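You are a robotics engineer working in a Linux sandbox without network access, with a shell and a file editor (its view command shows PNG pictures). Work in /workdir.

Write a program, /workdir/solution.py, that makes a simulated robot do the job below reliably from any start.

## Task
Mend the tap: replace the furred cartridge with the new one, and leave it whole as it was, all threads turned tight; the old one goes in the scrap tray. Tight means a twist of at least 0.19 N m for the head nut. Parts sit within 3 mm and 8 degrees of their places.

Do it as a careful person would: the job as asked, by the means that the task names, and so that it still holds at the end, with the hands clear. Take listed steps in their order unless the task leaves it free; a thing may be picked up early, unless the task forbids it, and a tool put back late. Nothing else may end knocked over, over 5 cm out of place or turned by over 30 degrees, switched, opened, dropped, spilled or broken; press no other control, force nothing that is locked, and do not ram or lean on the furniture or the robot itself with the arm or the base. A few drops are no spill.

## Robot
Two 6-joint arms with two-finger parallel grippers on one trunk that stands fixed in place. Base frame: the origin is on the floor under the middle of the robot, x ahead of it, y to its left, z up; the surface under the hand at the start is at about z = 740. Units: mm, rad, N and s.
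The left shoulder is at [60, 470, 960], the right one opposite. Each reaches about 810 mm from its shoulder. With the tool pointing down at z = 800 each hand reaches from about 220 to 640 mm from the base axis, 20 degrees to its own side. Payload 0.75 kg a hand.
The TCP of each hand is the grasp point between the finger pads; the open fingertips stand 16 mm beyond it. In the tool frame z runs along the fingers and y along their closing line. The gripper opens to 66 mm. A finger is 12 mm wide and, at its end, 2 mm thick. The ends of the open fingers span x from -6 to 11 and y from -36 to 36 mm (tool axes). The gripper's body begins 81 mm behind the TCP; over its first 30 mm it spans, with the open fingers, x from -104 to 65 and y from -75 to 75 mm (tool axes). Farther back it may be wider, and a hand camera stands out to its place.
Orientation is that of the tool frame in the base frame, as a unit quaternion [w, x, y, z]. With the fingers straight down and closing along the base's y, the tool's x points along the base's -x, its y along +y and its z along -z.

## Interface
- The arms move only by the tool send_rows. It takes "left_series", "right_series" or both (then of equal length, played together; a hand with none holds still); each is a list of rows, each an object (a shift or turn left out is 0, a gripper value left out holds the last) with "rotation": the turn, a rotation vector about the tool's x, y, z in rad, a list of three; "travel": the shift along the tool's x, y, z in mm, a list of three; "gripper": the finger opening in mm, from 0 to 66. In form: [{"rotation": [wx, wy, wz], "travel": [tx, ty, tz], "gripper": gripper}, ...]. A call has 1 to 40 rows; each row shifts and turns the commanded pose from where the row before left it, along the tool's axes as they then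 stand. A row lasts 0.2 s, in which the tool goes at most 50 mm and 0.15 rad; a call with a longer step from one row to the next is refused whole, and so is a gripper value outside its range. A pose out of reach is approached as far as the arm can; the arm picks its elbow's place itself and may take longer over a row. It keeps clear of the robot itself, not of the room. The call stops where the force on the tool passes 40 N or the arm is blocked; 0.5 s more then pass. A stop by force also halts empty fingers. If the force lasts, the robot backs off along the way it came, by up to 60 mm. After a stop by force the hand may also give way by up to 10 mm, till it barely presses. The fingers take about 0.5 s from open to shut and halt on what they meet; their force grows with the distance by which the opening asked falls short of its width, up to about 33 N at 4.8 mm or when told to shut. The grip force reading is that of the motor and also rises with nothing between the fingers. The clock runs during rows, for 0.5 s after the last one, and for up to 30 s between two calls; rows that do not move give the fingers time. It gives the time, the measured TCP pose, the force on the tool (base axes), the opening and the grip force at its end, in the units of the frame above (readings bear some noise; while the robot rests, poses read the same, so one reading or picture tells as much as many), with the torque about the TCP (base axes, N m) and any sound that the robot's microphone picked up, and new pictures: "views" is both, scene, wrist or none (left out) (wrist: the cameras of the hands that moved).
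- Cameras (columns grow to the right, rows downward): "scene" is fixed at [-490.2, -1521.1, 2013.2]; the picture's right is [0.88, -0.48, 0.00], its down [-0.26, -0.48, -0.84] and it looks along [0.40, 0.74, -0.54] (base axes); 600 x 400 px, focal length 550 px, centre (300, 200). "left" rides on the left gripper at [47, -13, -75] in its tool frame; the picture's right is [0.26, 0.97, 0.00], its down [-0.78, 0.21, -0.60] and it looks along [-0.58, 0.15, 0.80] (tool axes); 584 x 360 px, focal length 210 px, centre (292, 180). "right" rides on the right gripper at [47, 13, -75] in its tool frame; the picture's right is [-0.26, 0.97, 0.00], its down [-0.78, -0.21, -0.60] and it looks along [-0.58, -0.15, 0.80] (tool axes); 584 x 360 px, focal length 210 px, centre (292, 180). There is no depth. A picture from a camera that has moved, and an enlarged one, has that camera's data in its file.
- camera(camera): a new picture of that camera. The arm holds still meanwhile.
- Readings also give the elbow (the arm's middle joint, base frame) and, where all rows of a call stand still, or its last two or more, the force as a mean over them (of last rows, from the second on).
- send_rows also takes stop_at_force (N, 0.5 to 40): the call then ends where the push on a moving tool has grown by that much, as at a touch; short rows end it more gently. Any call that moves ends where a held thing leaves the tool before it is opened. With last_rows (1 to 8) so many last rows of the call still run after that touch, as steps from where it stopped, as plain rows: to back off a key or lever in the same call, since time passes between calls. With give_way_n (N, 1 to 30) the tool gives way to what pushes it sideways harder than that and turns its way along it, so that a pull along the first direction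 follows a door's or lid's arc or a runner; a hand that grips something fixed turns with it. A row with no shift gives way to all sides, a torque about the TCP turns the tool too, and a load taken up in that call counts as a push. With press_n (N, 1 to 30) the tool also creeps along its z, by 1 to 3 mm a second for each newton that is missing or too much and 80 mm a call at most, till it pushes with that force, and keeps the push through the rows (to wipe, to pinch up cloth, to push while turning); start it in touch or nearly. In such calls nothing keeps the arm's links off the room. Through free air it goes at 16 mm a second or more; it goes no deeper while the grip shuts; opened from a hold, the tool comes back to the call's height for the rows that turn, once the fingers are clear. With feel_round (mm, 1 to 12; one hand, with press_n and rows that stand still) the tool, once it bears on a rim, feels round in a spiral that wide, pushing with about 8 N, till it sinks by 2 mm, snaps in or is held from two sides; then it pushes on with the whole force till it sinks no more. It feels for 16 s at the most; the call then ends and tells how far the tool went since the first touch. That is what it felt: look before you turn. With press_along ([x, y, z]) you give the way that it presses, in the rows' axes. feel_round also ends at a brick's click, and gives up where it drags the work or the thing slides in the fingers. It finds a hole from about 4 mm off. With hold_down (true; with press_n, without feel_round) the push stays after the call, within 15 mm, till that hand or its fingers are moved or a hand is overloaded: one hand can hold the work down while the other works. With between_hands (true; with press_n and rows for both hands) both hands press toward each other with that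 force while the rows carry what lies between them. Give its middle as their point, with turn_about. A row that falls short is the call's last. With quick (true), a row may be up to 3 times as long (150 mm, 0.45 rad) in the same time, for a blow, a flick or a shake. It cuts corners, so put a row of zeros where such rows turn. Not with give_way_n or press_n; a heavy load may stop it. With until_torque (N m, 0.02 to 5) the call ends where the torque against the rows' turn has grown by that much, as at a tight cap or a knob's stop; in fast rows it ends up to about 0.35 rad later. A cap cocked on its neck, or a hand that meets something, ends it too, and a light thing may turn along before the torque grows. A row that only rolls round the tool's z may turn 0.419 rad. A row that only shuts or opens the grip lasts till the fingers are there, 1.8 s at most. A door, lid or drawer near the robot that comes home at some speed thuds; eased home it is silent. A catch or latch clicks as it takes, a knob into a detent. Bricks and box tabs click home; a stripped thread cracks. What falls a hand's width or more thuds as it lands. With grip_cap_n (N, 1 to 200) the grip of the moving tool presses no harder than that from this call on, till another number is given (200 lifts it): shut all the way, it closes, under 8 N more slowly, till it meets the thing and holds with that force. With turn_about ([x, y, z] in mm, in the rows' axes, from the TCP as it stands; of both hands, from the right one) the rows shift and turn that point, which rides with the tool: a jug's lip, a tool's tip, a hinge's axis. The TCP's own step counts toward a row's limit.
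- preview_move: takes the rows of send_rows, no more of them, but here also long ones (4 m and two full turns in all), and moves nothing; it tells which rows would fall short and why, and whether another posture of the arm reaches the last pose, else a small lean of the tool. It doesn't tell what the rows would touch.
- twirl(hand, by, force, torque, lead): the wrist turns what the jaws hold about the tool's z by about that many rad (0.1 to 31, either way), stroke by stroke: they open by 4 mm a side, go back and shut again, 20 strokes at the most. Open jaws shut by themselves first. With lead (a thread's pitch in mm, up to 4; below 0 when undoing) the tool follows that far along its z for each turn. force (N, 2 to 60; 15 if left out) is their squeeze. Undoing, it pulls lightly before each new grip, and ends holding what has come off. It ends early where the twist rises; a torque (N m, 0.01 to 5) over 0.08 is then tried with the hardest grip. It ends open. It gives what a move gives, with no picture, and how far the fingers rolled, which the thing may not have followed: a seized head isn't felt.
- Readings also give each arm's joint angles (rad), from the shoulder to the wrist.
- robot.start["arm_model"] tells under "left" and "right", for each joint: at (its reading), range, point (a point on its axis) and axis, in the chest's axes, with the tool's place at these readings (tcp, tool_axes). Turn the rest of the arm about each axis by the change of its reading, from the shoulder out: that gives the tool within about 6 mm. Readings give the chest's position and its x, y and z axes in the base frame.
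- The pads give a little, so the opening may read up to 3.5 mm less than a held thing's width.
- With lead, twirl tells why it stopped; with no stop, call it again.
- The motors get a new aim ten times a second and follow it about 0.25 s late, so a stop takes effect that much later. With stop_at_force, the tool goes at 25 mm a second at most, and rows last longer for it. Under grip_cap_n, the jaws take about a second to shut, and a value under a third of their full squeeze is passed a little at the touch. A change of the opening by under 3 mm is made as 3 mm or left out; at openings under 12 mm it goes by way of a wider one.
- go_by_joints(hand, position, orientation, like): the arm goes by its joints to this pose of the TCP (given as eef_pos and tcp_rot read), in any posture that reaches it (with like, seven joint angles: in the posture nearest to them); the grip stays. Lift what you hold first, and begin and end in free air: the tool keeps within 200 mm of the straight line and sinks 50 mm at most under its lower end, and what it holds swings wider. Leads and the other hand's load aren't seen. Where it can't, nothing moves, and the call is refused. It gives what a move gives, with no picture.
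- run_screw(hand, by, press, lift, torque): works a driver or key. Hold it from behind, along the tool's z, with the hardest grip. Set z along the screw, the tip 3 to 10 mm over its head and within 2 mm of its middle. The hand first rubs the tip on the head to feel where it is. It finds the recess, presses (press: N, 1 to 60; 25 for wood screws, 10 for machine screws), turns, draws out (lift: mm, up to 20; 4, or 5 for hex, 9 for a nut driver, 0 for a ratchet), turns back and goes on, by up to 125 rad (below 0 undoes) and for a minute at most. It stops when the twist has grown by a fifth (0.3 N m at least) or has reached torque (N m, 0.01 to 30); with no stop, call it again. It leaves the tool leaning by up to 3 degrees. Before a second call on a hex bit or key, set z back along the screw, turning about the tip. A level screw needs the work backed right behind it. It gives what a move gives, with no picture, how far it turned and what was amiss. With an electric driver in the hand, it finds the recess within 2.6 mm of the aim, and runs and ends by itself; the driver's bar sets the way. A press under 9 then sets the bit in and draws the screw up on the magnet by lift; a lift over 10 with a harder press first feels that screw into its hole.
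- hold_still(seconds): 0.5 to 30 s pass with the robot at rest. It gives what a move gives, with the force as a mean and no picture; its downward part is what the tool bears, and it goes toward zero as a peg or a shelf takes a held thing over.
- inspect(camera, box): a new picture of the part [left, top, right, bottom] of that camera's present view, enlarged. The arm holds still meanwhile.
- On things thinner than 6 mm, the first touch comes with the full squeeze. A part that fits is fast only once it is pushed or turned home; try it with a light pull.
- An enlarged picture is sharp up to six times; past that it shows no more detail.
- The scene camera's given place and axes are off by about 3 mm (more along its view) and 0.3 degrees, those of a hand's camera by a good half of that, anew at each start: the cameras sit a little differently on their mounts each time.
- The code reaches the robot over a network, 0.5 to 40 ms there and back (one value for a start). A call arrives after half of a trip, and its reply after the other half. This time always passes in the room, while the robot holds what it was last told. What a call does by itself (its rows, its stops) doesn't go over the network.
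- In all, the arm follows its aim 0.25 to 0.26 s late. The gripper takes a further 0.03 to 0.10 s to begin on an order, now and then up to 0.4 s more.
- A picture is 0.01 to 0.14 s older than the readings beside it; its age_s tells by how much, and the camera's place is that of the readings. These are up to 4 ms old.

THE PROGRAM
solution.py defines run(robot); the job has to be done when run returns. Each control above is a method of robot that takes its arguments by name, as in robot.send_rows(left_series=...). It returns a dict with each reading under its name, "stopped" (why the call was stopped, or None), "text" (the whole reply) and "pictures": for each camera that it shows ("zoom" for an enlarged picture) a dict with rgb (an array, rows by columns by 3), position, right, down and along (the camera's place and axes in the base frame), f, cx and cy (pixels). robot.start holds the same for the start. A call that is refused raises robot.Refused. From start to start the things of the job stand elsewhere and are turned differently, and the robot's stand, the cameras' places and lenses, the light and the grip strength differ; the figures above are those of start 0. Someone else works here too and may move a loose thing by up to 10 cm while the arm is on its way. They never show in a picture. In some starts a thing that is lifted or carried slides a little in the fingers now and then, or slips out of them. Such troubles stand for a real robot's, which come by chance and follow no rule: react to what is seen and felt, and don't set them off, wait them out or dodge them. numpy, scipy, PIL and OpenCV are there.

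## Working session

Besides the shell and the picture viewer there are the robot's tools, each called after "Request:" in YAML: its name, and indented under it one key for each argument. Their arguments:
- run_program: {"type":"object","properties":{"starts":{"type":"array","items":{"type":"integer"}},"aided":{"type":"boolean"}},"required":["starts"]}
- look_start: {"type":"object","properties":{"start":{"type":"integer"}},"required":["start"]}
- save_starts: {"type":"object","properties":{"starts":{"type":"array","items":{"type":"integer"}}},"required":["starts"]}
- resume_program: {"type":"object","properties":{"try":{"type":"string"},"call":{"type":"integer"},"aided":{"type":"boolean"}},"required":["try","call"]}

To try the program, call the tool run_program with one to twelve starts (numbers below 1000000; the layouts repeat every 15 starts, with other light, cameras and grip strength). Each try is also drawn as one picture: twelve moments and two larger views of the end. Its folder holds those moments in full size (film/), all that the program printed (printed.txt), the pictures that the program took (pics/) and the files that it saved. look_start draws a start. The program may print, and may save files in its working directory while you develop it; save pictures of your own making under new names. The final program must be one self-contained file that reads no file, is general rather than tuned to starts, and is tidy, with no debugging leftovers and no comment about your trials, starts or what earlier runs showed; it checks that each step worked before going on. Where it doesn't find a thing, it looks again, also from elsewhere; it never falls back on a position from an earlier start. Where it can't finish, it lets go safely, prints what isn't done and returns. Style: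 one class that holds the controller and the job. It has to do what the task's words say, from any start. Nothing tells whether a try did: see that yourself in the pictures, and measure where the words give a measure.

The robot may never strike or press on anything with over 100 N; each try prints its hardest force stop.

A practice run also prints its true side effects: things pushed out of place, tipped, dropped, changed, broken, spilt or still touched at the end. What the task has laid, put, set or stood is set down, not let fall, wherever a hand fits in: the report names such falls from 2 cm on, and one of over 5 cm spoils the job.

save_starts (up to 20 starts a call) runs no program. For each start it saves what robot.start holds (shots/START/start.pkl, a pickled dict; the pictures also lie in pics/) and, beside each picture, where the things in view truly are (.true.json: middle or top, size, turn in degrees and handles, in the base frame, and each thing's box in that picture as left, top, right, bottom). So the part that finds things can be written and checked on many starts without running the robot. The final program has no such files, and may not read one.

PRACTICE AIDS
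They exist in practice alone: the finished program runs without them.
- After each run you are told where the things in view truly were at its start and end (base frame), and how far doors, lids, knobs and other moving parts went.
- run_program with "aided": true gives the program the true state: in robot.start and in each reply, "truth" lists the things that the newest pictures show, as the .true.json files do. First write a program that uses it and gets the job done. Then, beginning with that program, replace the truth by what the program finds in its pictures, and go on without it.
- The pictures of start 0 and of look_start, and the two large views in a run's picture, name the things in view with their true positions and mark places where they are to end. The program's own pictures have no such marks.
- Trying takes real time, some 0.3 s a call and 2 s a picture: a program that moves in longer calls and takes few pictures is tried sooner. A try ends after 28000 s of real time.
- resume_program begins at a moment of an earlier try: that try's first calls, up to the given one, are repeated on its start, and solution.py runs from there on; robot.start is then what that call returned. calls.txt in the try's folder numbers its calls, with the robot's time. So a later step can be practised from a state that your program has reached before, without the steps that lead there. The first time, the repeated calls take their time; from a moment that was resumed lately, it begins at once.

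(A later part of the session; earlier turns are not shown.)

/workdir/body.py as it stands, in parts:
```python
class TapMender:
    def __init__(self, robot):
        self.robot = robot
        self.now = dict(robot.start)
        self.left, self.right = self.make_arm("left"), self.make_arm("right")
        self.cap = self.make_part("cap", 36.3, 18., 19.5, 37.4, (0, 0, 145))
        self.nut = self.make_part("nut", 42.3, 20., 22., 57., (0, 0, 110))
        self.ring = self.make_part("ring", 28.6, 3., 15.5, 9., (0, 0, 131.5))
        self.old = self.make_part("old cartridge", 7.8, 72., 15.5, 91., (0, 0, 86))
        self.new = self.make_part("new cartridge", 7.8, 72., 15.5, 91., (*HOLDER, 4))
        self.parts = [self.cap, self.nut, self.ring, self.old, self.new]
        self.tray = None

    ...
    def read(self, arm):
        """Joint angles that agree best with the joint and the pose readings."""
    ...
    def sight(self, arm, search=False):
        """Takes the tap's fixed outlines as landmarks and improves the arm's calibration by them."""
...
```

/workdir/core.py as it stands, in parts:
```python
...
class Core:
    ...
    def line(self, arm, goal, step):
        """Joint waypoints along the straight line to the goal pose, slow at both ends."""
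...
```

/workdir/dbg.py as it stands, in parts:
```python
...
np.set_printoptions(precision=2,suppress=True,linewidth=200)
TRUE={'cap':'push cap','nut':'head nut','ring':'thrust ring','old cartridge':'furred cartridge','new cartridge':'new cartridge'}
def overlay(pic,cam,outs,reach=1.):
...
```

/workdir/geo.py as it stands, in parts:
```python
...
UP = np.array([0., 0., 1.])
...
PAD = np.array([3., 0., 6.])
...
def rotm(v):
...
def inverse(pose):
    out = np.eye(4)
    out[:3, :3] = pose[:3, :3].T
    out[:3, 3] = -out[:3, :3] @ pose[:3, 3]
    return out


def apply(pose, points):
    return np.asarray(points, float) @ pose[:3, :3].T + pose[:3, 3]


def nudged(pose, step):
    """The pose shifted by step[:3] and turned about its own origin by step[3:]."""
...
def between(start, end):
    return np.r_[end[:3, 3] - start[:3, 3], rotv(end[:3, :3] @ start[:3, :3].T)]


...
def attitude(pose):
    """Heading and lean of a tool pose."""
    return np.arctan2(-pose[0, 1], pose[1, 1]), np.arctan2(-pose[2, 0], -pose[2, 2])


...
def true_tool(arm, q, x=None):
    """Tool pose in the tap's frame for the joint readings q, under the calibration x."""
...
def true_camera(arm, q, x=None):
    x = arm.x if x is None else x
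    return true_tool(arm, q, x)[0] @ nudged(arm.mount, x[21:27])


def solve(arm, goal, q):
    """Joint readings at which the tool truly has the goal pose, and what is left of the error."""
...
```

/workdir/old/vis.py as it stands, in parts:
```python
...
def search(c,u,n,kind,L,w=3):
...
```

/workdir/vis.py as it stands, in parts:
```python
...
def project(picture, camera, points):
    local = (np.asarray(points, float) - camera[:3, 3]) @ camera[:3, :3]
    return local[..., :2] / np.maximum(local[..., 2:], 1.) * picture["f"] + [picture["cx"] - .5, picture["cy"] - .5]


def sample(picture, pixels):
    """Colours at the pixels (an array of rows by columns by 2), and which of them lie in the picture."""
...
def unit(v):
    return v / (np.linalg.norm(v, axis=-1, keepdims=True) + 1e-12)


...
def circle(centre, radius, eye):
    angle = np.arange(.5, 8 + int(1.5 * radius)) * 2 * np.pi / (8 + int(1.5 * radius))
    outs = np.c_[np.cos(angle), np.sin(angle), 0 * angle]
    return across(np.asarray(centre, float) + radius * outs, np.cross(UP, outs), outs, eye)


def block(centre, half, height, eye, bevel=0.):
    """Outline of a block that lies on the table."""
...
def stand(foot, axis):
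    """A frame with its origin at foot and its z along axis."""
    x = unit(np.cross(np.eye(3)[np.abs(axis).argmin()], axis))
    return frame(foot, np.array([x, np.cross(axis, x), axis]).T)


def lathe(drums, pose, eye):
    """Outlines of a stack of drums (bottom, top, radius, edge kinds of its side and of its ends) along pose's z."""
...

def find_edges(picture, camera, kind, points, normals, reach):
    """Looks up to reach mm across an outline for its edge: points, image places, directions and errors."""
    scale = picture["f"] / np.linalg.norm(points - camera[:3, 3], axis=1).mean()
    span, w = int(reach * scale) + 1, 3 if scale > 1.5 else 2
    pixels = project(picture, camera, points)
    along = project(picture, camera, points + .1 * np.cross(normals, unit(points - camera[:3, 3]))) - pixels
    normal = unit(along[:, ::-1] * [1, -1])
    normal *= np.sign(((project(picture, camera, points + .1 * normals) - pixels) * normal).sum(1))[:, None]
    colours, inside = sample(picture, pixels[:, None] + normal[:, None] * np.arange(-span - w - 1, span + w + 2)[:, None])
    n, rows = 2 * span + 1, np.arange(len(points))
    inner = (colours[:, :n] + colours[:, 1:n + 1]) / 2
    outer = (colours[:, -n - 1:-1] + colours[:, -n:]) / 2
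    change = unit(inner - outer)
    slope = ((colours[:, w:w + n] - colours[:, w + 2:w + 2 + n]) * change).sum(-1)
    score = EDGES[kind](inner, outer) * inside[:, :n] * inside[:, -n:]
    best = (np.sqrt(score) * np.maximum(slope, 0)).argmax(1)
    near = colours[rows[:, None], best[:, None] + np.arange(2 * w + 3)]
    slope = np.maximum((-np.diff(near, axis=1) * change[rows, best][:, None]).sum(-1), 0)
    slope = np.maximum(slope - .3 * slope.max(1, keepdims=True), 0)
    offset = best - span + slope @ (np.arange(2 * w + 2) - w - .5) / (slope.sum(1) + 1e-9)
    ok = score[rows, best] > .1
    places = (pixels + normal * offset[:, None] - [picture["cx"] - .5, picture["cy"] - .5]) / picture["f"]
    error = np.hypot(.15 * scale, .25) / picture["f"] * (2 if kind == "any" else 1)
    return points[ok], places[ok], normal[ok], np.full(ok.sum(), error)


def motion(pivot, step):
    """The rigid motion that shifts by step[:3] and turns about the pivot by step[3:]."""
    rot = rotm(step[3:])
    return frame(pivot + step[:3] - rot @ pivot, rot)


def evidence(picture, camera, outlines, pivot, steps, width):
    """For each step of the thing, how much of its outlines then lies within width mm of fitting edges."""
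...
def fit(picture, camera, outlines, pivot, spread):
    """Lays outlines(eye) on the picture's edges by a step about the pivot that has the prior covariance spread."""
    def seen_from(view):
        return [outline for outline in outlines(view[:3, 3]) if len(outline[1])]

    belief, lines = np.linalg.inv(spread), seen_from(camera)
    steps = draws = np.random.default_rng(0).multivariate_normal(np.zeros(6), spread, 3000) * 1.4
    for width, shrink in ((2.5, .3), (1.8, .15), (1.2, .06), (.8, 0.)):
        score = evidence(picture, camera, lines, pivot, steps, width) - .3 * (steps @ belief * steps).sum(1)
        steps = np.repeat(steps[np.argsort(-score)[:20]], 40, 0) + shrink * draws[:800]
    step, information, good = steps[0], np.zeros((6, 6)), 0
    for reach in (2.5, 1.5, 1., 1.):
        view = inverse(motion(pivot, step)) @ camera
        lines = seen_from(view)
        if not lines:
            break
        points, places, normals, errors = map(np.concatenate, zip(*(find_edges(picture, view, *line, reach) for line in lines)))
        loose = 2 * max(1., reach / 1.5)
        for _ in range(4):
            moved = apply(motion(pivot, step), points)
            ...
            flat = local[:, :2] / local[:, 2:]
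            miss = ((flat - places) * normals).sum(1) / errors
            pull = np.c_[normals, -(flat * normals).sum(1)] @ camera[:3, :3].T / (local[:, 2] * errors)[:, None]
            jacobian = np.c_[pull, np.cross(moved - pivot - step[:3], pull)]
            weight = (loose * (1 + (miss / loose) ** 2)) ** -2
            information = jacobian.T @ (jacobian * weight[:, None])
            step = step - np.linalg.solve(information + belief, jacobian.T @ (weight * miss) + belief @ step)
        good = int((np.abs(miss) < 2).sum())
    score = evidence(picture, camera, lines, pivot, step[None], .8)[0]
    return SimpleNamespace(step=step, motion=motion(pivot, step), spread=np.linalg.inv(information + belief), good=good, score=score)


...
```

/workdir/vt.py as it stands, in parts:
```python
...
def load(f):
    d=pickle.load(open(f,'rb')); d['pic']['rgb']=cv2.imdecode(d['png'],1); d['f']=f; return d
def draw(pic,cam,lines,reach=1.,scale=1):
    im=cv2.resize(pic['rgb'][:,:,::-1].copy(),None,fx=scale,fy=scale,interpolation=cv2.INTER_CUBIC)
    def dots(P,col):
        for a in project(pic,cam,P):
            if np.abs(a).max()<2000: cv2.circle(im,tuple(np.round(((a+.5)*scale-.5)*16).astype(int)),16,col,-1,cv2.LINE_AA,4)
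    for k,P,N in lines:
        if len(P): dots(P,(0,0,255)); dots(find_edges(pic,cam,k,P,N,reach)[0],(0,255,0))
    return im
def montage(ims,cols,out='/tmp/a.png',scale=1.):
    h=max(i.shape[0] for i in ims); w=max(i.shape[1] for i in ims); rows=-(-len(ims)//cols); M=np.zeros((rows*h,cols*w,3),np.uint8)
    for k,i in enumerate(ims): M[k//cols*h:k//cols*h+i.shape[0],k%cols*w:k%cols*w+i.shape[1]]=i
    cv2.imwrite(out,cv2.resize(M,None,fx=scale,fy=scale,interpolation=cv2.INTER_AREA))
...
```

View /tmp/a.png

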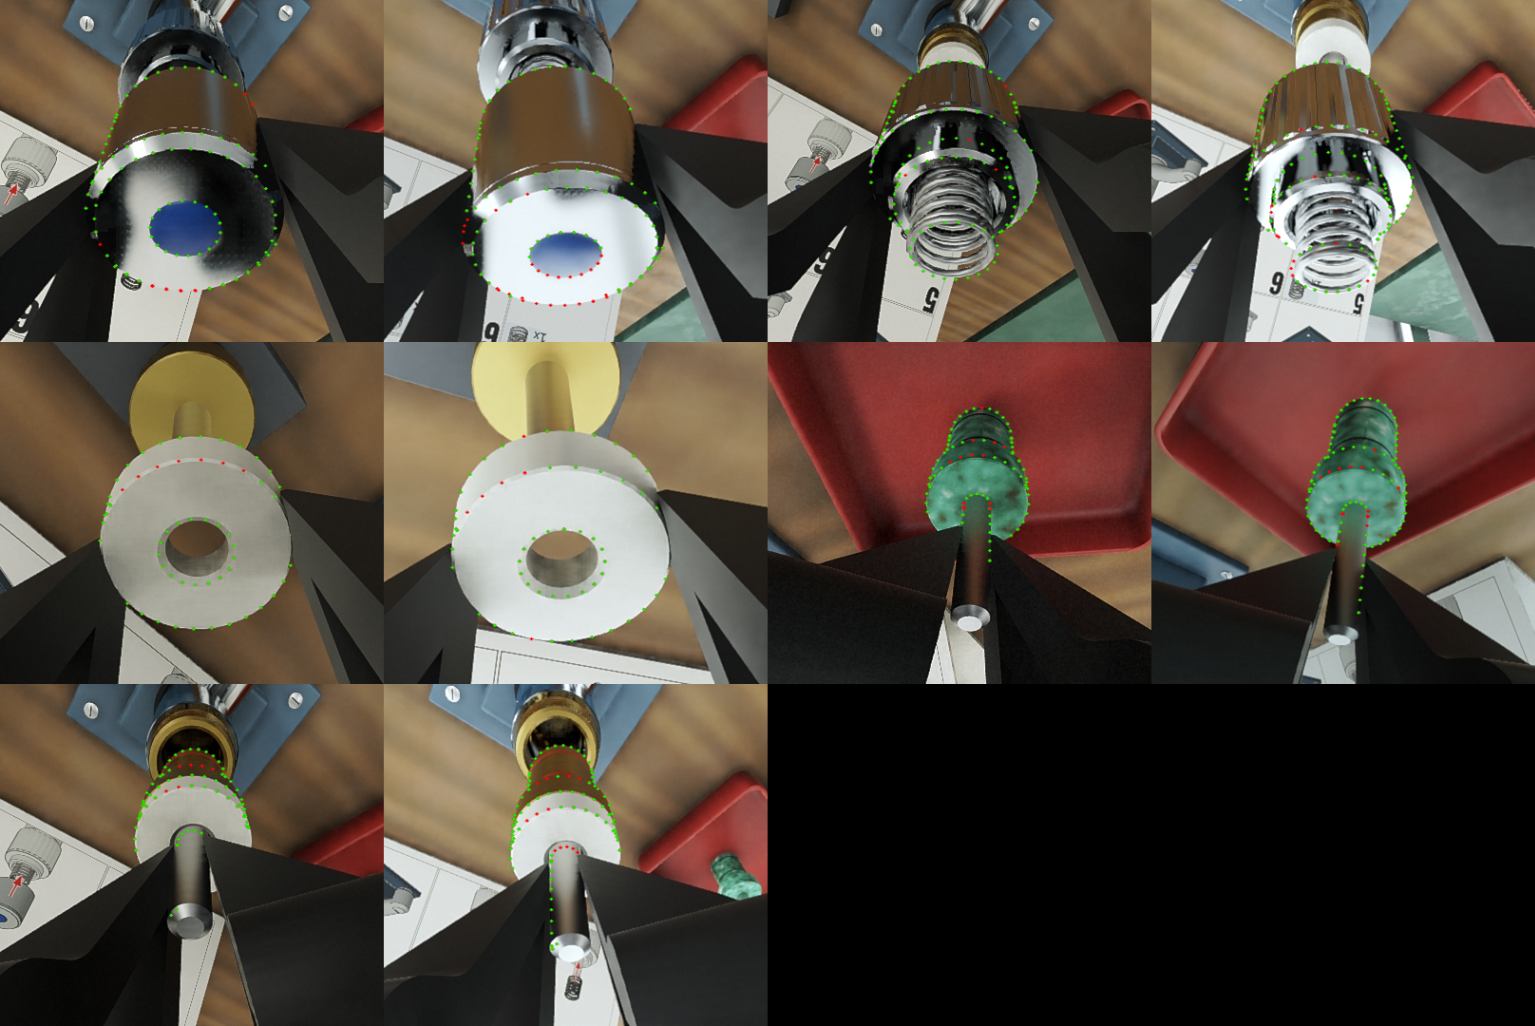

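```bash
cd /workdir && cat > /tmp/t2.py <<'E'
exec(open('/workdir/vt.py').read())
def behind_fingers(points, eye, tool, gap):
    rays = apply(inverse(tool), points[:, None] + unit(eye - points)[:, None] * np.arange(0., 200., 1.)[:, None])
    x, y, back = np.abs(rays[..., 0] - 3.), np.abs(rays[..., 1]) - gap / 2, 19 - rays[..., 2]
    return ((back > 0) & (back < 85) & (x < 5 + .12 * back) & (y > 0) & (y < 3 + .45 * back)).any(1)
ims=[]
for k in ('heldw_new','heldw_nut','atw_old','heldw_old','heldw_rin','atw_cap'):
    d=load(sorted(glob.glob(f'/workdir/runs/022_start6/shots/*{k}.pkl'))[-1]); pic,cam,tool=d['pic'],d['cam'],d['tool']
    u,v=np.meshgrid(np.arange(0,584,2.),np.arange(0,360,2.)); ray=unit(np.dstack([(u-pic['cx']+.5)/pic['f'],(v-pic['cy']+.5)/pic['f'],1+0*u]))@cam[:3,:3].T
    P=(cam[:3,3]+ray*190).reshape(-1,3); m=np.concatenate([behind_fingers(p,cam[:3,3],tool,d['gap']) for p in np.array_split(P,20)]).reshape(u.shape)
    im=np.clip(pic['rgb'][:,:,::-1]*1.5,0,255).astype(np.uint8).copy(); c,_=cv2.findContours(cv2.resize(m.astype(np.uint8),(584,360),interpolation=0),cv2.RETR_LIST,cv2.CHAIN_APPROX_NONE); cv2.drawContours(im,c,-1,(0,0,255),1); ims.append(im)
montage(ims,3,scale=.85)
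E
python3 /tmp/t2.py
```

```text
(no output)
```

View /tmp/a.png

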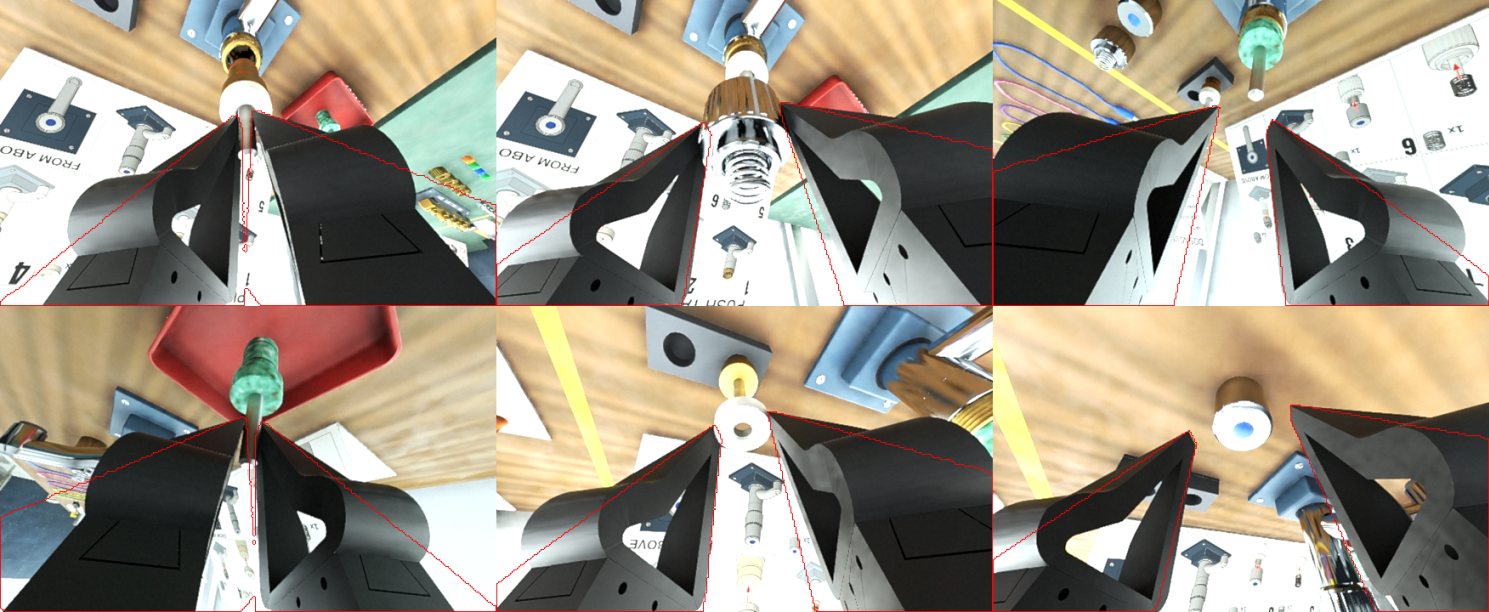

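```bash
cd /workdir && python3 - <<'E'
s=open('vis.py').read()
old=s[s.index('def behind_fingers'):s.index('def find_edges')]
new='''def behind_fingers(points, eye, tool, gap):
    rays = apply(inverse(tool), eye + unit(points - eye)[:, None] * np.arange(10., 130., 1.5)[:, None])
    x, y, back = np.abs(rays[..., 0] - 3), np.abs(rays[..., 1]) - gap / 2, 19 - rays[..., 2]
    before = np.arange(10., 130., 1.5) < np.linalg.norm(points - eye, axis=1)[:, None]
    return (before & (back > 0) & (x < 5 + .1 * back + .1 * y) & (y > .05 * back) & (y < 3 + .7 * back)).any(1)


'''
open('vis.py','w').write(s.replace(old,new))
E
cat > /tmp/t3.py <<'E'
exec(open('/workdir/vt.py').read())
SH=dict(cap=[(0,35.4,19.5,'any','metal'),(35.4,37.4,17.5,None,'any'),(37.4,37.4,6.9,None,'dot')],
nut=[(0,35,21.5,'any','metal'),(35,43,14.5,'any','any'),(43,57,9,None,'any')],
rin=[(0,9,15.3,'cream','cream'),(9,9,6,None,'any')],
old=[(0,36,12,'green',None),(36,45.5,15.5,'green','green'),(45.5,90,4,'any','any')],
new=[(0,36,12,'any',None),(36,45.5,15.5,'any',None),(45.5,54.5,15.3,'cream','cream'),(54.5,90,4,'any','any')])
TR=dict(cap='push cap',nut='head nut',rin='thrust ring',old='furred cartridge',new='new cartridge')
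NM=dict(cap='cap',nut='nut',rin='ring',old='old cartridge',new='new cartridge'); HH=dict(cap=37.4,nut=43,rin=9,old=91,new=91)
mode=sys.argv[1]
for k in SH:
  E=[]
  for f in sorted(glob.glob(f'/workdir/runs/022_start*/shots/*_{mode}_{k}.pkl')):
    d=load(f); pic,cam,tool=d['pic'],d['cam'],d['tool']; n=int(f.split('/')[-1][:4])
    w=pickle.load(open(glob.glob(f[:f.rindex('/')]+f'/{n+1:04d}*')[0],'rb')); t=[t for t in w['truth'] if t['name']==TR[k]]
    if not t: continue
    t=t[0]; c=np.array(t['centre'])-d['origin']
    foot=apply(tool,d['hold'][1]) if mode=='held' else d['parts'][NM[k]][0]; pose=stand(foot,UP)
    def outl(eye): return [(a,P[m],N[m]) for a,P,N in lathe(SH[k],pose,eye) for m in [~behind_fingers(P,eye,tool,d['gap'])]]
    R=tool[:3,:3]; B=np.kron(np.eye(2),R)
    if mode=='held': spread=B@np.diag(np.array([3,.8,3,.015,.08,.01])**2)@B.T; pv=apply(tool,PAD)
    else: spread=np.diag(np.array([5,5,1,.01,.01,.01])**2); pv=foot
    r=fit(pic,cam,outl,pv,spread); M=r.motion@pose
    e=rotm(-UP*attitude(tool)[0])@(apply(M,UP*HH[k]/2)-c); tilt=np.degrees(np.arccos(M[2,2]))
    E.append([*e,tilt-t['tilt'],t['tilt'],r.good,r.score])
    if np.linalg.norm(e)>2.2 or abs(tilt-t['tilt'])>2.5: print('  ',f[14:],np.array(E[-1]))
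  E=np.array(E); print(k,len(E),'mean',E.mean(0),'sd',E.std(0),'min',E[:,5:].min(0))
E
python3 /tmp/t3.py held; python3 /tmp/t3.py at
```

```text
cap 16 mean [ 0.5  0.2  0.   0.2  0.2 94.4 67.3] sd [0.7 0.6 0.5 0.3 0.4 8.1 9.7] min [71.  43.1]
nut 13 mean [-0.4  0.2  0.5  0.5  0.6 79.6 42.7] sd [0.7 0.6 0.5 0.5 0.7 9.8 3.2] min [56.  34.1]
rin 9 mean [-0.3 -0.2  0.7  0.4  0.  37.1 33.4] sd [0.6 0.3 0.5 0.2 0.  4.4 3.4] min [33.  27.9]
   022_start4/shots/0256_held_old.pkl [ 0.3  0.8  2.3  1.3  3.  67.  56. ]
   022_start8/shots/0245_held_old.pkl [-0.3  3.4  4.9  1.3  2.  67.  59.2]
   022_start8/shots/0249_held_old.pkl [-0.1  3.6  5.   0.6  2.  76.  60.4]
old 8 mean [-0.1  1.1  2.3  1.5  1.8 68.4 58.1] sd [0.4 1.5 1.6 0.5 0.8 4.  3.9] min [64.  52.6]
   022_start5/shots/0294_held_new.pkl [-0.4  0.5  2.6  0.7  1.  64.  47.7]
new 8 mean [-0.2  0.3  1.5  0.6  2.4 64.4 45.8] sd [0.3 0.4 0.6 0.4 1.  8.  1.5] min [48.  43.5]
cap 16 mean [ 0.   0.  -0.2  0.1  0.  93.4 70.4] sd [0.3 0.2 0.3 0.1 0.  9.6 5.7] min [73.  62.3]
   022_start3/shots/0133_at_nut.pkl [-2.   0.   5.7  0.7  0.  63.  29.8]
nut 14 mean [-0.5  0.2  1.6  0.3  0.  81.3 46.1] sd [0.5 0.2 1.2 0.2 0.  6.3 6.2] min [63.  29.8]
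rin 9 mean [-0.6  0.2  1.4  0.1  0.  48.7 40.8] sd [0.4 0.3 0.5 0.  0.  2.1 1.3] min [45. 38.]
   022_start12/shots/0238_at_old.pkl [-1.1 -1.5  1.6  0.2  0.  32.  31.4]
   022_start5/shots/0230_at_old.pkl [-1.2  0.2  1.9  0.4  0.  65.  51.4]
   022_start7/shots/0246_at_old.pkl [ 7.4 12.9  1.3  0.2  0.  30.  30.2]
   022_start8/shots/0228_at_old.pkl [ 0.7  3.5  1.1 -0.6  1.  40.  43.9]
old 9 mean [ 0.2  1.6  1.5  0.3  0.1 49.9 43.9] sd [ 2.6  4.2  0.3  0.3  0.3 13.   7.8] min [30.  30.2]
   022_start4/shots/0275_at_new.pkl [-0.4  0.7  2.6  0.3  0.  66.  52.1]
   022_start5/shots/0268_at_new.pkl [ 0.  -0.   2.4  0.8  0.  63.  55.5]
   022_start6/shots/0309_at_new.pkl [-1.2  0.2  2.6  0.2  0.  80.  56.7]
   022_start8/shots/0268_at_new.pkl [ 0.3  0.2  2.6  0.4  0.  69.  53.6]
new 4 mean [-0.3  0.3  2.5  0.4  0.  69.5 54.5] sd [0.6 0.3 0.1 0.2 0.  6.4 1.7] min [63.  52.1]
```

```bash
cd /workdir && cat > /tmp/t4.py <<'E'
exec(open('/workdir/vt.py').read())
SH=dict(cap=[(0,35.4,19.5,'any','metal'),(35.4,37.4,17.5,None,'any'),(37.4,37.4,6.9,None,'dot')],
nut=[(0,35,21.5,'any','metal'),(35,43,14.5,'any','any'),(43,57,9,None,'any')],
rin=[(0,9,15.3,'cream','cream'),(9,9,6,None,'any')],
old=[(0,36,12,'green',None),(36,46,15.5,'green','green'),(46,90,4,'any','any'),(90,91,2.8,None,'any')],
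new=[(0,36,12,'any',None),(36,46,15.5,'any',None),(46,55,15.3,'cream','cream'),(55,90,4,'any','any'),(90,91,2.8,None,'any')])
NM=dict(cap='cap',nut='nut',rin='ring',old='old cartridge',new='new cartridge')
k=sys.argv[1]; sh=[list(x) for x in SH[k]]; D=[]
for mode in('at','held'):
  for f in sorted(glob.glob(f'/workdir/runs/022_start*/shots/*_{mode}_{k}.pkl')):
    if re.search('start(7|3)/',f): continue
    d=load(f); d['mode']=mode; foot=apply(d['tool'],d['hold'][1]) if mode=='held' else d['parts'][NM[k]][0].copy()
    if mode=='at': foot[2]={'cap':145 if foot[2]>100 else 0,'nut':117.5 if foot[2]>100 else 0,'rin':132,'old':86,'new':4}[k]
    d['pose']=stand(foot,UP); D.append(d)
def outl(d,sh,pose,eye): return [(a,P[m],N[m]) for a,P,N in lathe(sh,pose,eye) for m in [~behind_fingers(P,eye,d['tool'],d['gap'])]]
def edges(d,sh):
    return outl(d,sh,d['fit'],d['cam'][:3,3])
def slope(d,lines):
    t=0;n=0
    for kind,P,N in lines:
        if not len(P): continue
        w=1.2*np.linalg.norm(P-d['cam'][:3,3],axis=1).mean()/d['pic']['f']
        i,a=sample(d['pic'],project(d['pic'],d['cam'],P-w*N)[None]); o,b=sample(d['pic'],project(d['pic'],d['cam'],P+w*N)[None])
        t+=(np.minimum(np.linalg.norm(np.log((i+10)/(o+10)),axis=-1),.8)*a*b).sum()
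    return t
for sweep in range(3):
    for d in D:
        R=d['tool'][:3,:3]; B=np.kron(np.eye(2),R)
        if d['mode']=='held': spread=B@np.diag(np.array([3,.8,3,.015,.08,.01])**2)@B.T; pv=apply(d['tool'],PAD)
        else: spread=np.diag(np.array([3,3,.15,.005,.005,.005])**2); pv=d['pose'][:3,3]
        d['fit']=fit(d['pic'],d['cam'],lambda e:outl(d,sh,d['pose'],e),pv,spread).motion@d['pose']
    for i,dr in enumerate(sh):
        for j in (2,1,0):
            if j==0 and not dr[3]: continue
            v0=dr[j]; sc=[]; ds=np.arange(-1.2,1.21,.3)
            for dv in ds:
                dr[j]=v0+dv; flat=dr[0]; 
                if SH[k][i][0]==SH[k][i][1]: dr[0]=dr[1]
                sc.append(sum(slope(d,edges(d,sh)) for d in D))
            dr[j]=round(v0+ds[np.argmax(sc)],1)
            if SH[k][i][0]==SH[k][i][1]: dr[0]=dr[1]
    print(k,[[float(v) for v in x[:3]] for x in sh],flush=True)
E
(for k in cap nut rin; do python3 /tmp/t4.py $k; done > /tmp/o1) & (for k in old new; do python3 /tmp/t4.py $k; done > /tmp/o2); wait; cat /tmp/o1 /tmp/o2
```

```text
cap [[0.3, 35.4, 19.5], [35.4, 37.4, 17.5], [37.4, 37.4, 6.9]]
cap [[0.3, 35.4, 19.5], [35.4, 37.4, 17.5], [37.4, 37.4, 6.9]]
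cap [[0.3, 35.4, 19.5], [35.4, 37.4, 17.5], [37.4, 37.4, 6.9]]
nut [[0.3, 35.3, 21.5], [36.2, 43.0, 14.8], [43.0, 57.0, 8.7]]
nut [[0.9, 35.6, 21.5], [37.4, 43.3, 14.8], [43.0, 57.0, 8.7]]
nut [[1.8, 35.6, 21.5], [38.0, 43.6, 14.8], [43.0, 57.0, 8.7]]
rin [[0.0, 9.6, 15.3], [9.6, 9.6, 6.3]]
rin [[0.0, 9.6, 15.3], [9.9, 9.9, 6.3]]
rin [[0.0, 9.6, 15.3], [9.9, 9.9, 6.3]]
old [[0.0, 34.8, 12.0], [35.7, 46.6, 15.5], [46.6, 90.0, 4.3], [90.0, 90.4, 4.0]]
old [[0.0, 33.6, 12.0], [35.7, 46.9, 15.5], [46.9, 90.0, 4.3], [90.0, 90.4, 4.6]]
old [[0.6, 32.4, 12.0], [35.7, 47.2, 15.5], [46.9, 90.0, 4.3], [90.0, 90.1, 4.6]]
new [[-1.2, 34.8, 12.0], [35.4, 45.7, 15.5], [46.0, 55.6, 15.6], [55.0, 89.4, 4.6], [90.0, 91.3, 2.8]]
new [[-2.1, 33.6, 12.0], [34.2, 45.1, 15.5], [46.0, 55.6, 15.6], [55.3, 89.4, 4.6], [90.0, 91.3, 2.8]]
new [[-3.0, 32.4, 12.0], [34.2, 43.9, 15.5], [45.7, 55.6, 15.6], [55.0, 89.4, 4.6], [90.0, 91.3, 2.8]]
```

```bash
cd /workdir && for s in 0 4 5 6 7 8 10 11 12; do grep -B1 -A1 "close ring" runs/022_start$s/printed.txt | cut -c1-190 | tr '\n' '|' | sed 's/Tz=[^ ]* //; s/q=\[[^]]*\]//; s/   */ /g'; echo; done
```

```text
 lower#172 7(-0.8,0.0|3) 5(-0.7,0.0|3) 3(-0.4,0.3|2) 1(-0.0,0.6|3) 0(-0.1,0.5|7) 0(-0.0,0.5|11) -> 0.3|#183 t=266 close ring foot=[ 4.54 0. 19.66] lean=0.01 r p=[ 3.1 3. 151.2] Fz=-0.6 gap=29.1 | HOLD ring off [-0. 0.2 0.1] tilt 0 gap 28.7 |
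 lower#185 7(-0.9,-0.3|3) 6(-0.8,-0.1|3) 3(-0.7,0.2|4) 3(-0.5,0.3|6) 2(-0.4,0.3|11) -> 2.4|#199 t=273 close ring foot=[ 5.16 -0. 22.09] lean=0.06 r p=[ 2.3 3.2 153.8] Fz=-0.7 gap=29.3 | HOLD ring off [-0.5 -0.5 1.2] tilt 0 gap 29.3 |
 lower#174 7(0.7,-0.9|2) 6(0.8,-1.3|2) 3(0.6,-1.1|3) 1(0.6,-0.8|3) -0(1.0,-0.9|5) -0(1.0,-0.9|7) -0(1.3,-0.5|10) -> -0.3|#185 t=257 close ring foot=[ 4.43 -0. 20.34] lean=0.00 r p=[ 2.3 3.8 151.8] Fz=-0.5 gap=28.8 | HOLD ring off [ 0. -0.3 1.3] tilt 0 gap 28.8 |
 lower#207 10(0.3,0.3|2) 9(0.2,-0.0|3) 8(-0.0,0.1|3) 6(0.3,0.2|3) 4(-0.1,0.1|2) 2(0.1,0.1|2) 2(-0.2,-0.1|5) 2(0.7,0.8|10) -> 1.8|#224 t=291 close ring foot=[ 6.23 -0. 20.43] lean=0.20 r p=[ 1.1 1.8 152.8] Fz=-0.7 gap=29.6 | HOLD ring off [-0. 0.4 -0.1] tilt 0 gap 29.6 |
 lower#178 9(0.0,0.2|3) 7(0.3,0.2|3) 5(0.9,-0.7|3) 4(0.6,-0.7|3) 1(0.5,-1.1|3) -0(0.4,-1.2|6) -0(0.6,-0.9|10) -> -0.1|#199 t=270 close ring foot=[ 4.78 -0. 19.66] lean=0.01 r p=[ 3.1 3.5 151.2] Fz=0.7 gap=29.4 | HOLD ring off [ 0.1 -0.1 1.3] tilt 0 gap 29.4 |
 lower#170 7(0.2,-0.2|3) 5(-0.0,-0.7|3) 4(0.2,-0.3|3) 2(-0.0,-0.3|5) 2(0.1,-0.3|6) 2(0.3,0.0|11) -> 2.0|#189 t=268 close ring foot=[ 4.77 -0. 20.56] lean=0.01 r p=[ 3. 3.5 152.1] Fz=-0.2 gap=29.0 | HOLD ring off [-0.9 0.2 0.8] tilt 0 gap 29.0 |
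 lower#192 8(-0.1,0.1|2) 7(-0.1,0.3|3) 5(0.1,0.3|3) 4(-0.1,0.0|9) -> 3.6|#211 t=288 close ring foot=[ 3.79 -0. 25.22] lean=0.00 r p=[ 2.4 2.9 156.7] Fz=-2.6 gap=29.6 | HOLD ring off [ 0.7 -0. 3.8] tilt 0 gap 29.2 SLID|
 lower#180 5(0.1,-0.9|3) 4(0.1,-0.8|3) 3(0.1,-0.8|2) 2(-0.0,-0.9|1) 2(0.7,-0.1|3) -1(0.7,-0.2|7) -1(0.8,-0.1|8) -> -0.6|#193 t=269 close ring foot=[ 3.94 -0. 19.95] lean=0.00 r p=[ 2.2 3.2 151.5] Fz=-0.3 gap=28.5 | HOLD ring off [-0.5 -0.9 1.9] tilt 0 gap 28.5 |
 lower#185 11(0.1,0.8|2) 10(-0.3,0.6|2) 8(-0.5,0.4|2) 7(-0.4,0.5|3) 4(-0.6,0.3|3) 3(-0.2,0.4|4) 1(-0.6,0.1|5) 1(-0.4,0.4|8) 0(-0.0,0.5|11) -> 0.4|#192 t=268 close ring foot=[ 4.65 0. 18.92] lean=0.00 r p=[ 3.4 3.1 150.4] Fz=-0.4 gap=29.5 | HOLD ring off [-1.4 0.5 0.6] tilt 0 gap 29.5 |
```

```bash
cd /workdir && python3 - <<'E'
s=open('vis.py').read()
s=s.replace('''    steps = draws = np.random.default_rng(0).multivariate_normal(np.zeros(6), spread, 3000) * 1.4
    for width, shrink in ((2.5, .3), (1.8, .15), (1.2, .06), (.8, 0.)):
        score = evidence(picture, camera, lines, pivot, steps, width) - .3 * (steps @ belief * steps).sum(1)
        steps = np.repeat(steps[np.argsort(-score)[:20]], 40, 0) + shrink * draws[:800]
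    step, information, good = steps[0], np.zeros((6, 6)), 0
''','''    draws = np.random.default_rng(0).multivariate_normal(np.zeros(6), spread, 8000) * 1.4
    steps = np.vstack([np.zeros(6), draws[:4000]])
    for k, (width, shrink) in enumerate(((4., .4), (2.5, .2), (1.8, .1), (1.2, .04), (.8, 0.))):
        score = evidence(picture, camera, lines, pivot, steps, width) - .2 * (steps @ belief * steps).sum(1)
        best = steps[np.argsort(-score)[:20]]
        steps = np.vstack([best, np.repeat(best, 40, 0) + shrink * draws[4000 + 800 * k:][:800]])
    step, information, good = steps[0], np.zeros((6, 6)), 0
''')
s=s.replace('''    score = evidence(picture, camera, lines, pivot, step[None], .8)[0]
    return SimpleNamespace(step=step, motion=motion(pivot, step), spread=np.linalg.inv(information + belief), good=good, score=score)
''','''    telling = [line for line in lines if line[0] != "any"]
    support = evidence(picture, camera, telling, pivot, step[None], .8)[0]
    return SimpleNamespace(step=step, motion=motion(pivot, step), spread=np.linalg.inv(information + belief), good=good, support=support,
                           share=support / (sum(len(line[1]) for line in telling) + 5))
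''')
open('vis.py','w').write(s)
E
cat > /tmp/t5.py <<'E'
exec(open('/workdir/vt.py').read())
import zlib
sys.path.insert(0,'/workdir')
SH=dict(cap=[(0,35.4,19.5,'any','metal'),(35.4,37.4,17.5,None,'any'),(37.4,37.4,6.9,None,'dot')],
nut=[(.5,35.5,21.5,'any','metal'),(35.5,43.3,14.8,'any','any'),(35,57,8.7,None,'any')],
ring=[(0,9.5,15.4,'cream','cream'),(9.5,9.5,6.3,None,'any')],
old=[(0,36,12,'green',None),(36,46.5,15.5,'green','green'),(46.5,89.5,4.3,'any','any')])
def marks(d,eye):
    screws=[circle((38*a,48*b,9.3),4.25,eye) for a in(1,-1) for b in(1,-1)]
    L=[('plate',*block((0,0),(49.8,59.8),8.1,eye,1.4)),('screw',*map(np.vstack,zip(*screws))),('grey',*block((50,-159.9),(21.9,49.9),21.8,eye)),('hole',*circle((50,-185,21.8),12.75,eye))]
    for n,k,z in(('cap','cap',145),('nut','nut',None),('ring','ring',132),('old cartridge','old',86)):
        f,_,h=d['parts'][n]
        if not h and np.linalg.norm(f[:2])<5:
            L+=[l for l in lathe(SH[k],stand(UP*(z or f[2]),UP),eye) if l[0]!='any']; break
    f=d['parts']['ring']; g=d['parts']['new cartridge']
    if not g[2] and g[0][1]<-100 and (f[2] or f[0][1]>-100): L.append(('brass',*circle((50,-135,50),15.45,eye)))
    return [(a,P[m],N[m]) for a,P,N in L for m in [~behind_fingers(P,eye,d['tool'],d['gap'])]]
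def cj(arm,x):
    c=true_camera(arm,arm.q,x); return c,np.array([between(c,true_camera(arm,arm.q,x+1e-5*e)) for e in np.eye(27)]).T/1e-5
ims=[]
for s in sys.argv[1:]:
    T=pickle.load(open(f'/workdir/runs/022_start{s}/trace.pkl','rb'))['trace']; st=pickle.loads(zlib.decompress(T[0]['state'])); out=[]
    for f in sorted(glob.glob(f'/workdir/runs/022_start{s}/shots/*sight.pkl')):
        d=load(f); n=int(f.split('/')[-1][:4]); arm=st[d['arm']]; arm.q=T[n-1]['q'+d['arm'][0]]
        if n>260: break
        keep=np.ones(27); keep[6:12]=np.exp(-np.abs(arm.q-arm.q_seen).sum()/1.5)
        arm.x,arm.cov,arm.q_seen=arm.x*keep,arm.cov*np.outer(keep,keep),arm.q.copy(); arm.cov[6:12,6:12]+=np.diag((1-keep[6:12]**2)*arm.slop**2)
        noise=np.diag(np.array([.1,.1,.1,5e-4,5e-4,5e-4])**2); prior,J=cj(arm,arm.x); spread=J@arm.cov@J.T+noise
        before=true_tool(arm,arm.q)[0]; d['tool']=before
        r=fit(d['pic'],prior,lambda e:marks(dict(d,tool=nudged(before,e-prior[:3,3])),e),prior[:3,3],spread); camera=inverse(r.motion)@prior; x=arm.x
        for _ in range(3):
            at,J=cj(arm,x); spread=J@arm.cov@J.T+noise; gain=arm.cov@J.T@np.linalg.inv(spread); x=arm.x+gain@(between(at,camera)+J@(x-arm.x))
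        lo=np.linalg.inv(np.linalg.inv(r.spread)+np.linalg.inv(spread)*.05); arm.x,arm.cov=x,arm.cov-gain@(spread-lo)@gain.T
        out.append('%s%.1f/%d/%.0f/%.1f'%(d['arm'][0],np.linalg.norm((true_tool(arm,arm.q)[0]-before)[:3,3]),r.good,r.support,np.sqrt(r.step@np.linalg.solve(spread,r.step))))
        if s=='7' and d['arm']=='left': d['tool']=true_tool(arm,arm.q)[0]; ims.append(draw(d['pic'],camera,marks(d,camera[:3,3])))
    print(s,*out)
if ims: montage(ims[:1]+ims[2:],3,scale=.8)
E
python3 /tmp/t5.py 7 0 2 3 4 5 > /tmp/o1 & python3 /tmp/t5.py 6 8 9 10 11 12 > /tmp/o2; wait; cat /tmp/o1 /tmp/o2
```

```text
7 l17.2/76/26/1.8 l2.2/152/58/2.8 l1.6/126/68/1.7 l2.3/179/41/1.1 l0.8/160/63/1.1 l1.2/120/73/1.0 r15.1/210/83/1.9 r1.3/180/77/0.9 r0.4/227/68/0.6 r0.5/180/66/0.5 r0.3/222/110/0.3 r0.3/226/118/0.9 r0.4/217/120/0.6 r0.2/210/87/1.0 r0.2/198/87/1.0 r0.1/189/85/1.0 r0.2/133/54/0.6 l0.9/93/73/2.2
0 l14.7/74/40/1.4 l0.6/130/58/0.7 l0.8/177/91/1.0 l1.3/161/43/0.8 l0.4/153/76/0.4 l0.9/113/72/0.7 r15.1/228/107/2.4 r0.3/150/72/0.5 r0.4/226/69/0.7 r0.7/176/85/0.8 r0.4/214/113/0.5 r0.2/225/118/0.8 r0.3/199/108/0.7 r0.1/186/79/0.7 r0.2/181/75/0.7 r0.1/163/78/0.8 r0.6/145/66/1.2 l0.7/97/71/1.6
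2 l1.9/106/44/1.0 l0.8/173/73/2.3 l1.7/207/96/2.5 l0.7/130/37/0.7 l0.7/199/80/1.2 l0.3/208/73/1.3 r4.9/233/98/1.6 r1.1/168/69/1.2 r0.4/231/80/1.1 r0.2/168/70/1.0 r0.2/222/100/0.3 r0.4/142/62/1.0 r0.2/111/59/0.7 l0.5/158/58/0.7
3 l16.4/75/33/1.6 l1.7/183/72/3.6 l0.4/200/94/3.0 l1.0/126/33/1.1 l0.2/205/74/1.0 l0.5/209/70/0.7 r10.6/233/103/2.1 r1.6/160/71/1.5 r0.6/214/84/0.8 r1.4/167/70/1.0 r0.3/221/100/0.4 r0.2/140/67/0.5 r0.6/100/64/0.9 l0.7/158/52/0.7 r0.1/67/19/0.6
4 l13.6/108/61/1.1 l2.2/162/92/2.3 l1.0/194/117/0.9 l1.1/171/63/0.9 l0.6/179/105/0.7 l0.0/172/110/0.3 r17.1/223/119/2.0 r1.9/155/90/1.4 r0.5/228/95/0.6 r0.8/178/98/0.9 r0.5/218/127/0.7 r0.1/204/132/0.5 r0.3/155/96/1.0 r0.1/145/70/0.4 r0.1/130/63/0.8 r0.3/116/54/0.6 r0.5/94/60/0.7 l0.8/86/65/1.6
5 l8.3/105/45/1.9 l0.4/161/76/0.8 l0.3/186/91/0.7 l0.7/141/38/0.8 l0.2/194/93/0.8 l1.4/175/85/1.8 r11.3/230/128/1.3 r1.1/170/85/0.8 r0.5/231/96/0.7 r0.7/178/92/1.0 r0.3/221/125/0.4 r0.2/226/131/0.5 r1.2/187/113/1.6 r0.4/176/85/1.2 r0.3/165/76/1.2 r0.2/162/90/0.9 r0.7/90/62/0.8 l0.6/87/51/1.8
6 l19.5/105/27/2.3 l0.9/127/43/1.2 l0.8/150/59/1.0 l0.6/135/27/0.8 l0.2/135/47/0.4 l0.4/123/56/0.8 r17.8/232/78/2.5 r0.7/172/67/0.8 r0.4/225/70/0.9 r0.4/168/60/0.4 r0.3/217/93/0.5 r0.4/170/71/0.8 r0.3/124/62/0.8 r0.1/112/32/0.4 r0.2/105/34/0.6 r0.4/99/52/1.2 r0.8/157/60/0.9
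8 l1.2/65/21/1.4 l1.3/114/43/1.3 l0.9/164/74/1.3 l0.9/131/23/0.5 l0.2/140/46/0.4 l0.9/145/63/0.8 r4.7/225/102/1.1 r2.7/168/72/1.7 r0.8/235/86/1.0 r0.5/185/83/0.5 r0.3/219/109/0.5 r0.1/216/115/0.7 r0.1/198/110/0.5 r0.1/183/90/0.5 r0.2/173/86/0.8 r0.3/151/82/0.8 r1.0/96/62/1.0 l0.4/90/60/2.2
9 l16.4/136/56/2.5 l1.8/193/88/1.9 l0.9/196/97/1.1 l0.6/172/50/1.1 l0.1/213/88/0.5 l0.2/218/90/0.5 r14.8/202/89/2.5 r2.0/175/77/1.8 r0.3/205/82/1.0 r1.9/177/69/1.3 r0.3/197/101/0.8 r1.5/89/42/1.4 r1.0/51/46/1.1 l0.5/197/69/0.7
10 l10.7/78/25/1.5 l1.0/130/50/1.8 l1.3/131/78/2.8 l1.9/158/38/1.3 l0.6/152/56/0.8 l2.3/101/55/1.6 r12.9/233/96/1.5 r1.8/182/83/1.4 r0.6/221/69/0.9 r1.1/179/79/1.6 r0.5/222/117/0.7 r0.1/219/125/0.7 r0.2/229/134/0.6 r0.1/210/100/0.6 r0.1/201/100/0.9 r0.2/191/99/0.6 r0.4/141/62/1.0 l0.8/80/57/2.3
11 l13.2/109/22/1.6 l1.6/147/48/1.2 l1.4/176/82/1.8 l1.3/112/16/1.1 l0.2/175/51/0.6 l1.6/147/45/1.4 r11.1/233/117/1.4 r1.1/160/80/1.0 r0.4/228/105/1.1 r0.8/173/93/0.8 r0.2/220/121/0.2 r0.4/216/125/0.8 r0.3/182/109/0.7 r0.3/177/89/0.6 r0.4/157/84/1.2 r0.2/145/78/0.7 r0.4/96/66/0.5 l0.5/104/49/2.0
12 l11.0/44/15/2.0 l2.6/104/24/1.6 l1.3/74/37/1.4 l1.9/95/23/0.8 l0.3/106/31/0.4 l0.9/82/42/0.8 r16.9/180/66/1.2 r1.0/141/62/0.6 r0.3/171/52/0.4 r0.6/136/54/0.6 r0.3/178/88/0.5 r0.3/183/95/0.7 r0.5/183/101/1.0 r0.2/160/75/1.1 r0.2/155/72/1.3 r0.1/135/71/0.5 r0.5/111/48/0.9 l0.8/81/50/2.0
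```

View /tmp/a.png

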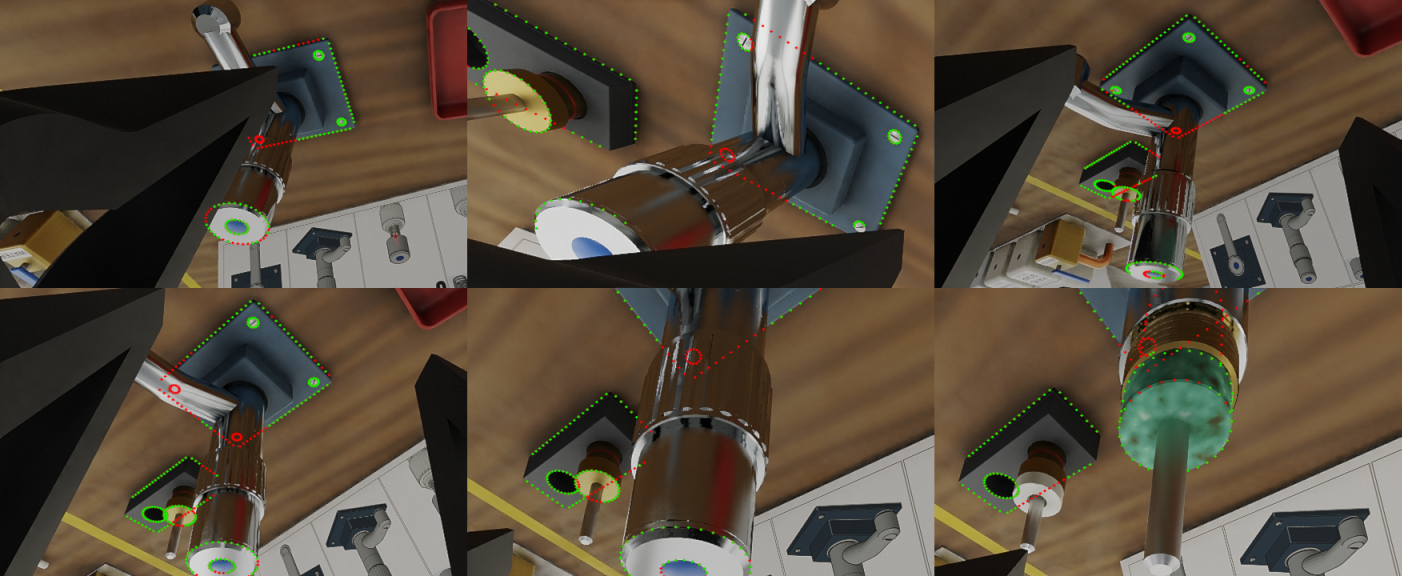

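```bash
cd /workdir && for s in 4 6; do grep -E "^undo|^screw|short|TEXT|^[-0-9.]+:|after" runs/022_start$s/printed.txt | cut -c1-150; grep -B1 "cap short" runs/022_start$s/printed.txt | head -1 | cut -c1-400; grep -B1 "nut short" runs/022_start$s/printed.txt | head -1 | tail -c 200; done
```

```text
   TEXT 41 ['heard: pop']
   after push cap c=[ -70. -137.   18.] tilt=0 yaw=-138.0 believed [ -69.6  -135.84   -0.21]
undo 0 [ 2.57 -1.39  1.59] -2.003515133733677 False 41.3
undo 1 [ 4.39 -2.41  1.74] -2.004304378649451 False 42.1
undo 2 [-1.13  0.81  1.69] -1.9910834207720398 False 43.1
undo 3 [-1.25  0.82  1.63] -1.9984316867344007 False 41.4
undo 4 [0.02 0.03 2.62] -1.9971092083108677 True 41.4
   after head nut c=[ -74. -218.   21.] tilt=0 yaw=-60.0 believed [ -73.27 -216.75   -1.23]
ring short -0.6394216095457921
   after thrust ring c=[  50. -135.   55.] tilt=0 yaw=-72.0 believed [  49.5  -134.73   49.69]
   after furred cartridge c=[ 20. 197.  49.] tilt=0 yaw=-75.0 believed [ 21.42 198.23   5.13]
new short 0.4696324238887257
   after new cartridge c=[  0.   0. 131.] tilt=0 yaw=-102.0 believed [ 0.39 -0.04 86.51]
nut short -0.10050709147100179
   after head nut c=[  0.   0. 139.] tilt=0 yaw=-56.0 believed [ -0.16   0.42 117.46]
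screw 2.002270457377456 0.12 None 140.75704209095284
screw 1.9978546530336896 0.13 None 138.61517629403716
screw 2.0041188189101296 0.14 None 136.23054705697214
screw 1.99646327394592 0.13 None 135.44013722928366
screw 1.1449406292304214 -0.43 stopped in row 25 (right hand): the torque grew by the amount asked; the commanded pose is now the measured one 132.086
1.14:0.29 1.17:0.43 1.20:0.41 1.22:0.60
cap short 1.2157145676067955
   TEXT 482 ['heard: snap']
   after push cap c=[  0.   0. 164.] tilt=0 yaw=-92.0 believed [  0.32   0.03 145.44]
   lower#481 41(-0.2,0.4|3) 37(0.6,1.0|3) 30(-0.4,-0.3|2) 28(-0.2,0.4|1) 27(0.2,1.0|3) 24(-0.0,0.9|2) 16(-0.3,0.3|3) 13(-0.4,0.3|3) 8(-0.9,-0.0|1) 6(-0.5,0.4|3) 2(-0.2,0.0|2) 2(0.1,0.5|6) 1(0.2,0.5|13) -> 1.2
0.7,-0.2|1) 33(-0.6,0.2|2) 30(-0.5,0.3|2) 26(-0.3,0.1|3) 21(-1.0,-0.6|-0) 18(-0.2,0.1|2) 15(-0.5,-0.1|3) 11(0.0,0.6|3) 8(0.0,0.3|2) 4(-0.2,0.2|2) 0(-0.6,-0.5|7) 0(-0.5,-0.3|7) -0(-0.1,0.3|13) -> -0.1
   TEXT 36 ['heard: pop']
   after push cap c=[ -71. -135.   18.] tilt=0 yaw=-96.0 believed [ -69.62 -134.55   -2.07]
undo 0 [ 2.67 -0.32  1.59] -2.0069016515435156 False 41.2
undo 1 [ 2.25 -0.36  1.38] -1.9882051409232253 False 41.6
undo 2 [-0.78  0.69  1.87] -1.991332360322423 False 43.2
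undo 3 [-1.64  3.64  1.92] -1.991616230005347 False 41.2
undo 4 [5.18 1.37 8.39] -1.9863526175343806 True 42.0
   after head nut c=[ -75. -215.   21.] tilt=0 yaw=-35.0 believed [ -75.12 -215.92    0.1 ]
ring short -0.29437941835232095
   after thrust ring c=[  51. -134.   55.] tilt=0 yaw=-99.0 believed [  51.21 -133.99   49.23]
   after furred cartridge c=[ 38. 203.  49.] tilt=0 yaw=-101.0 believed [ 39.57 201.78   4.75]
new short 0.43903431629891543
   after new cartridge c=[  0.   0. 131.] tilt=0 yaw=-77.0 believed [ 0.46 -0.47 89.03]
nut short 0.524410965207494
   after head nut c=[  0.   0. 139.] tilt=0 yaw=-54.0 believed [ -0.12  -0.21 118.13]
screw 2.0021329402941066 0.09 None 139.69317661237326
screw 1.9607251194305992 0.09 None 140.9384307457823
screw 1.9792827072070873 0.09 None 134.42566122719717
screw 1.9605579703544447 0.06 None 134.778596143372
screw 1.2283635313557257 -0.43 stopped in row 24 (right hand): the torque grew by the amount asked; the commanded pose is now the measured one 132.958
1.23:0.07 1.25:0.42 1.28:0.47 1.31:0.48 1.34:0.45 1.37:0.50 1.40:0.65
   TEXT 559 ['heard: snap']
cap short -1.702907211885588
   after push cap c=[  0.   0. 164.] tilt=0 yaw=-94.0 believed [  1.25   1.6  143.16]
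   lower#560 40(0.0,0.1|2) 36(-0.4,-0.5|2) 34(0.3,-0.4|2) 31(0.2,-0.6|1) 30(1.1,0.0|2) 18(0.4,-0.1|2) 15(0.7,0.1|1) 13(0.4,0.1|2) 10(0.2,-0.4|3) 7(-0.3,-0.7|3) 4(0.3,0.6|3) 1(0.3,0.6|2) -0(0.8,1.0|7) -2(1.0,1.3|5) -2(1.0,1.2|11) -> -1.7
) 39(0.8,-0.5|2) 35(0.5,-0.8|2) 32(0.1,-1.0|2) 29(0.4,-0.9|2) 25(0.7,-0.5|2) 21(0.2,-1.0|3) 16(0.4,-0.8|2) 12(0.5,-0.9|2) 9(0.6,-0.9|2) 7(0.6,-0.7|2) 2(0.1,0.2|2) 1(-0.1,-0.3|7) 1(0.0,-0.3|12) -> 0.5
```

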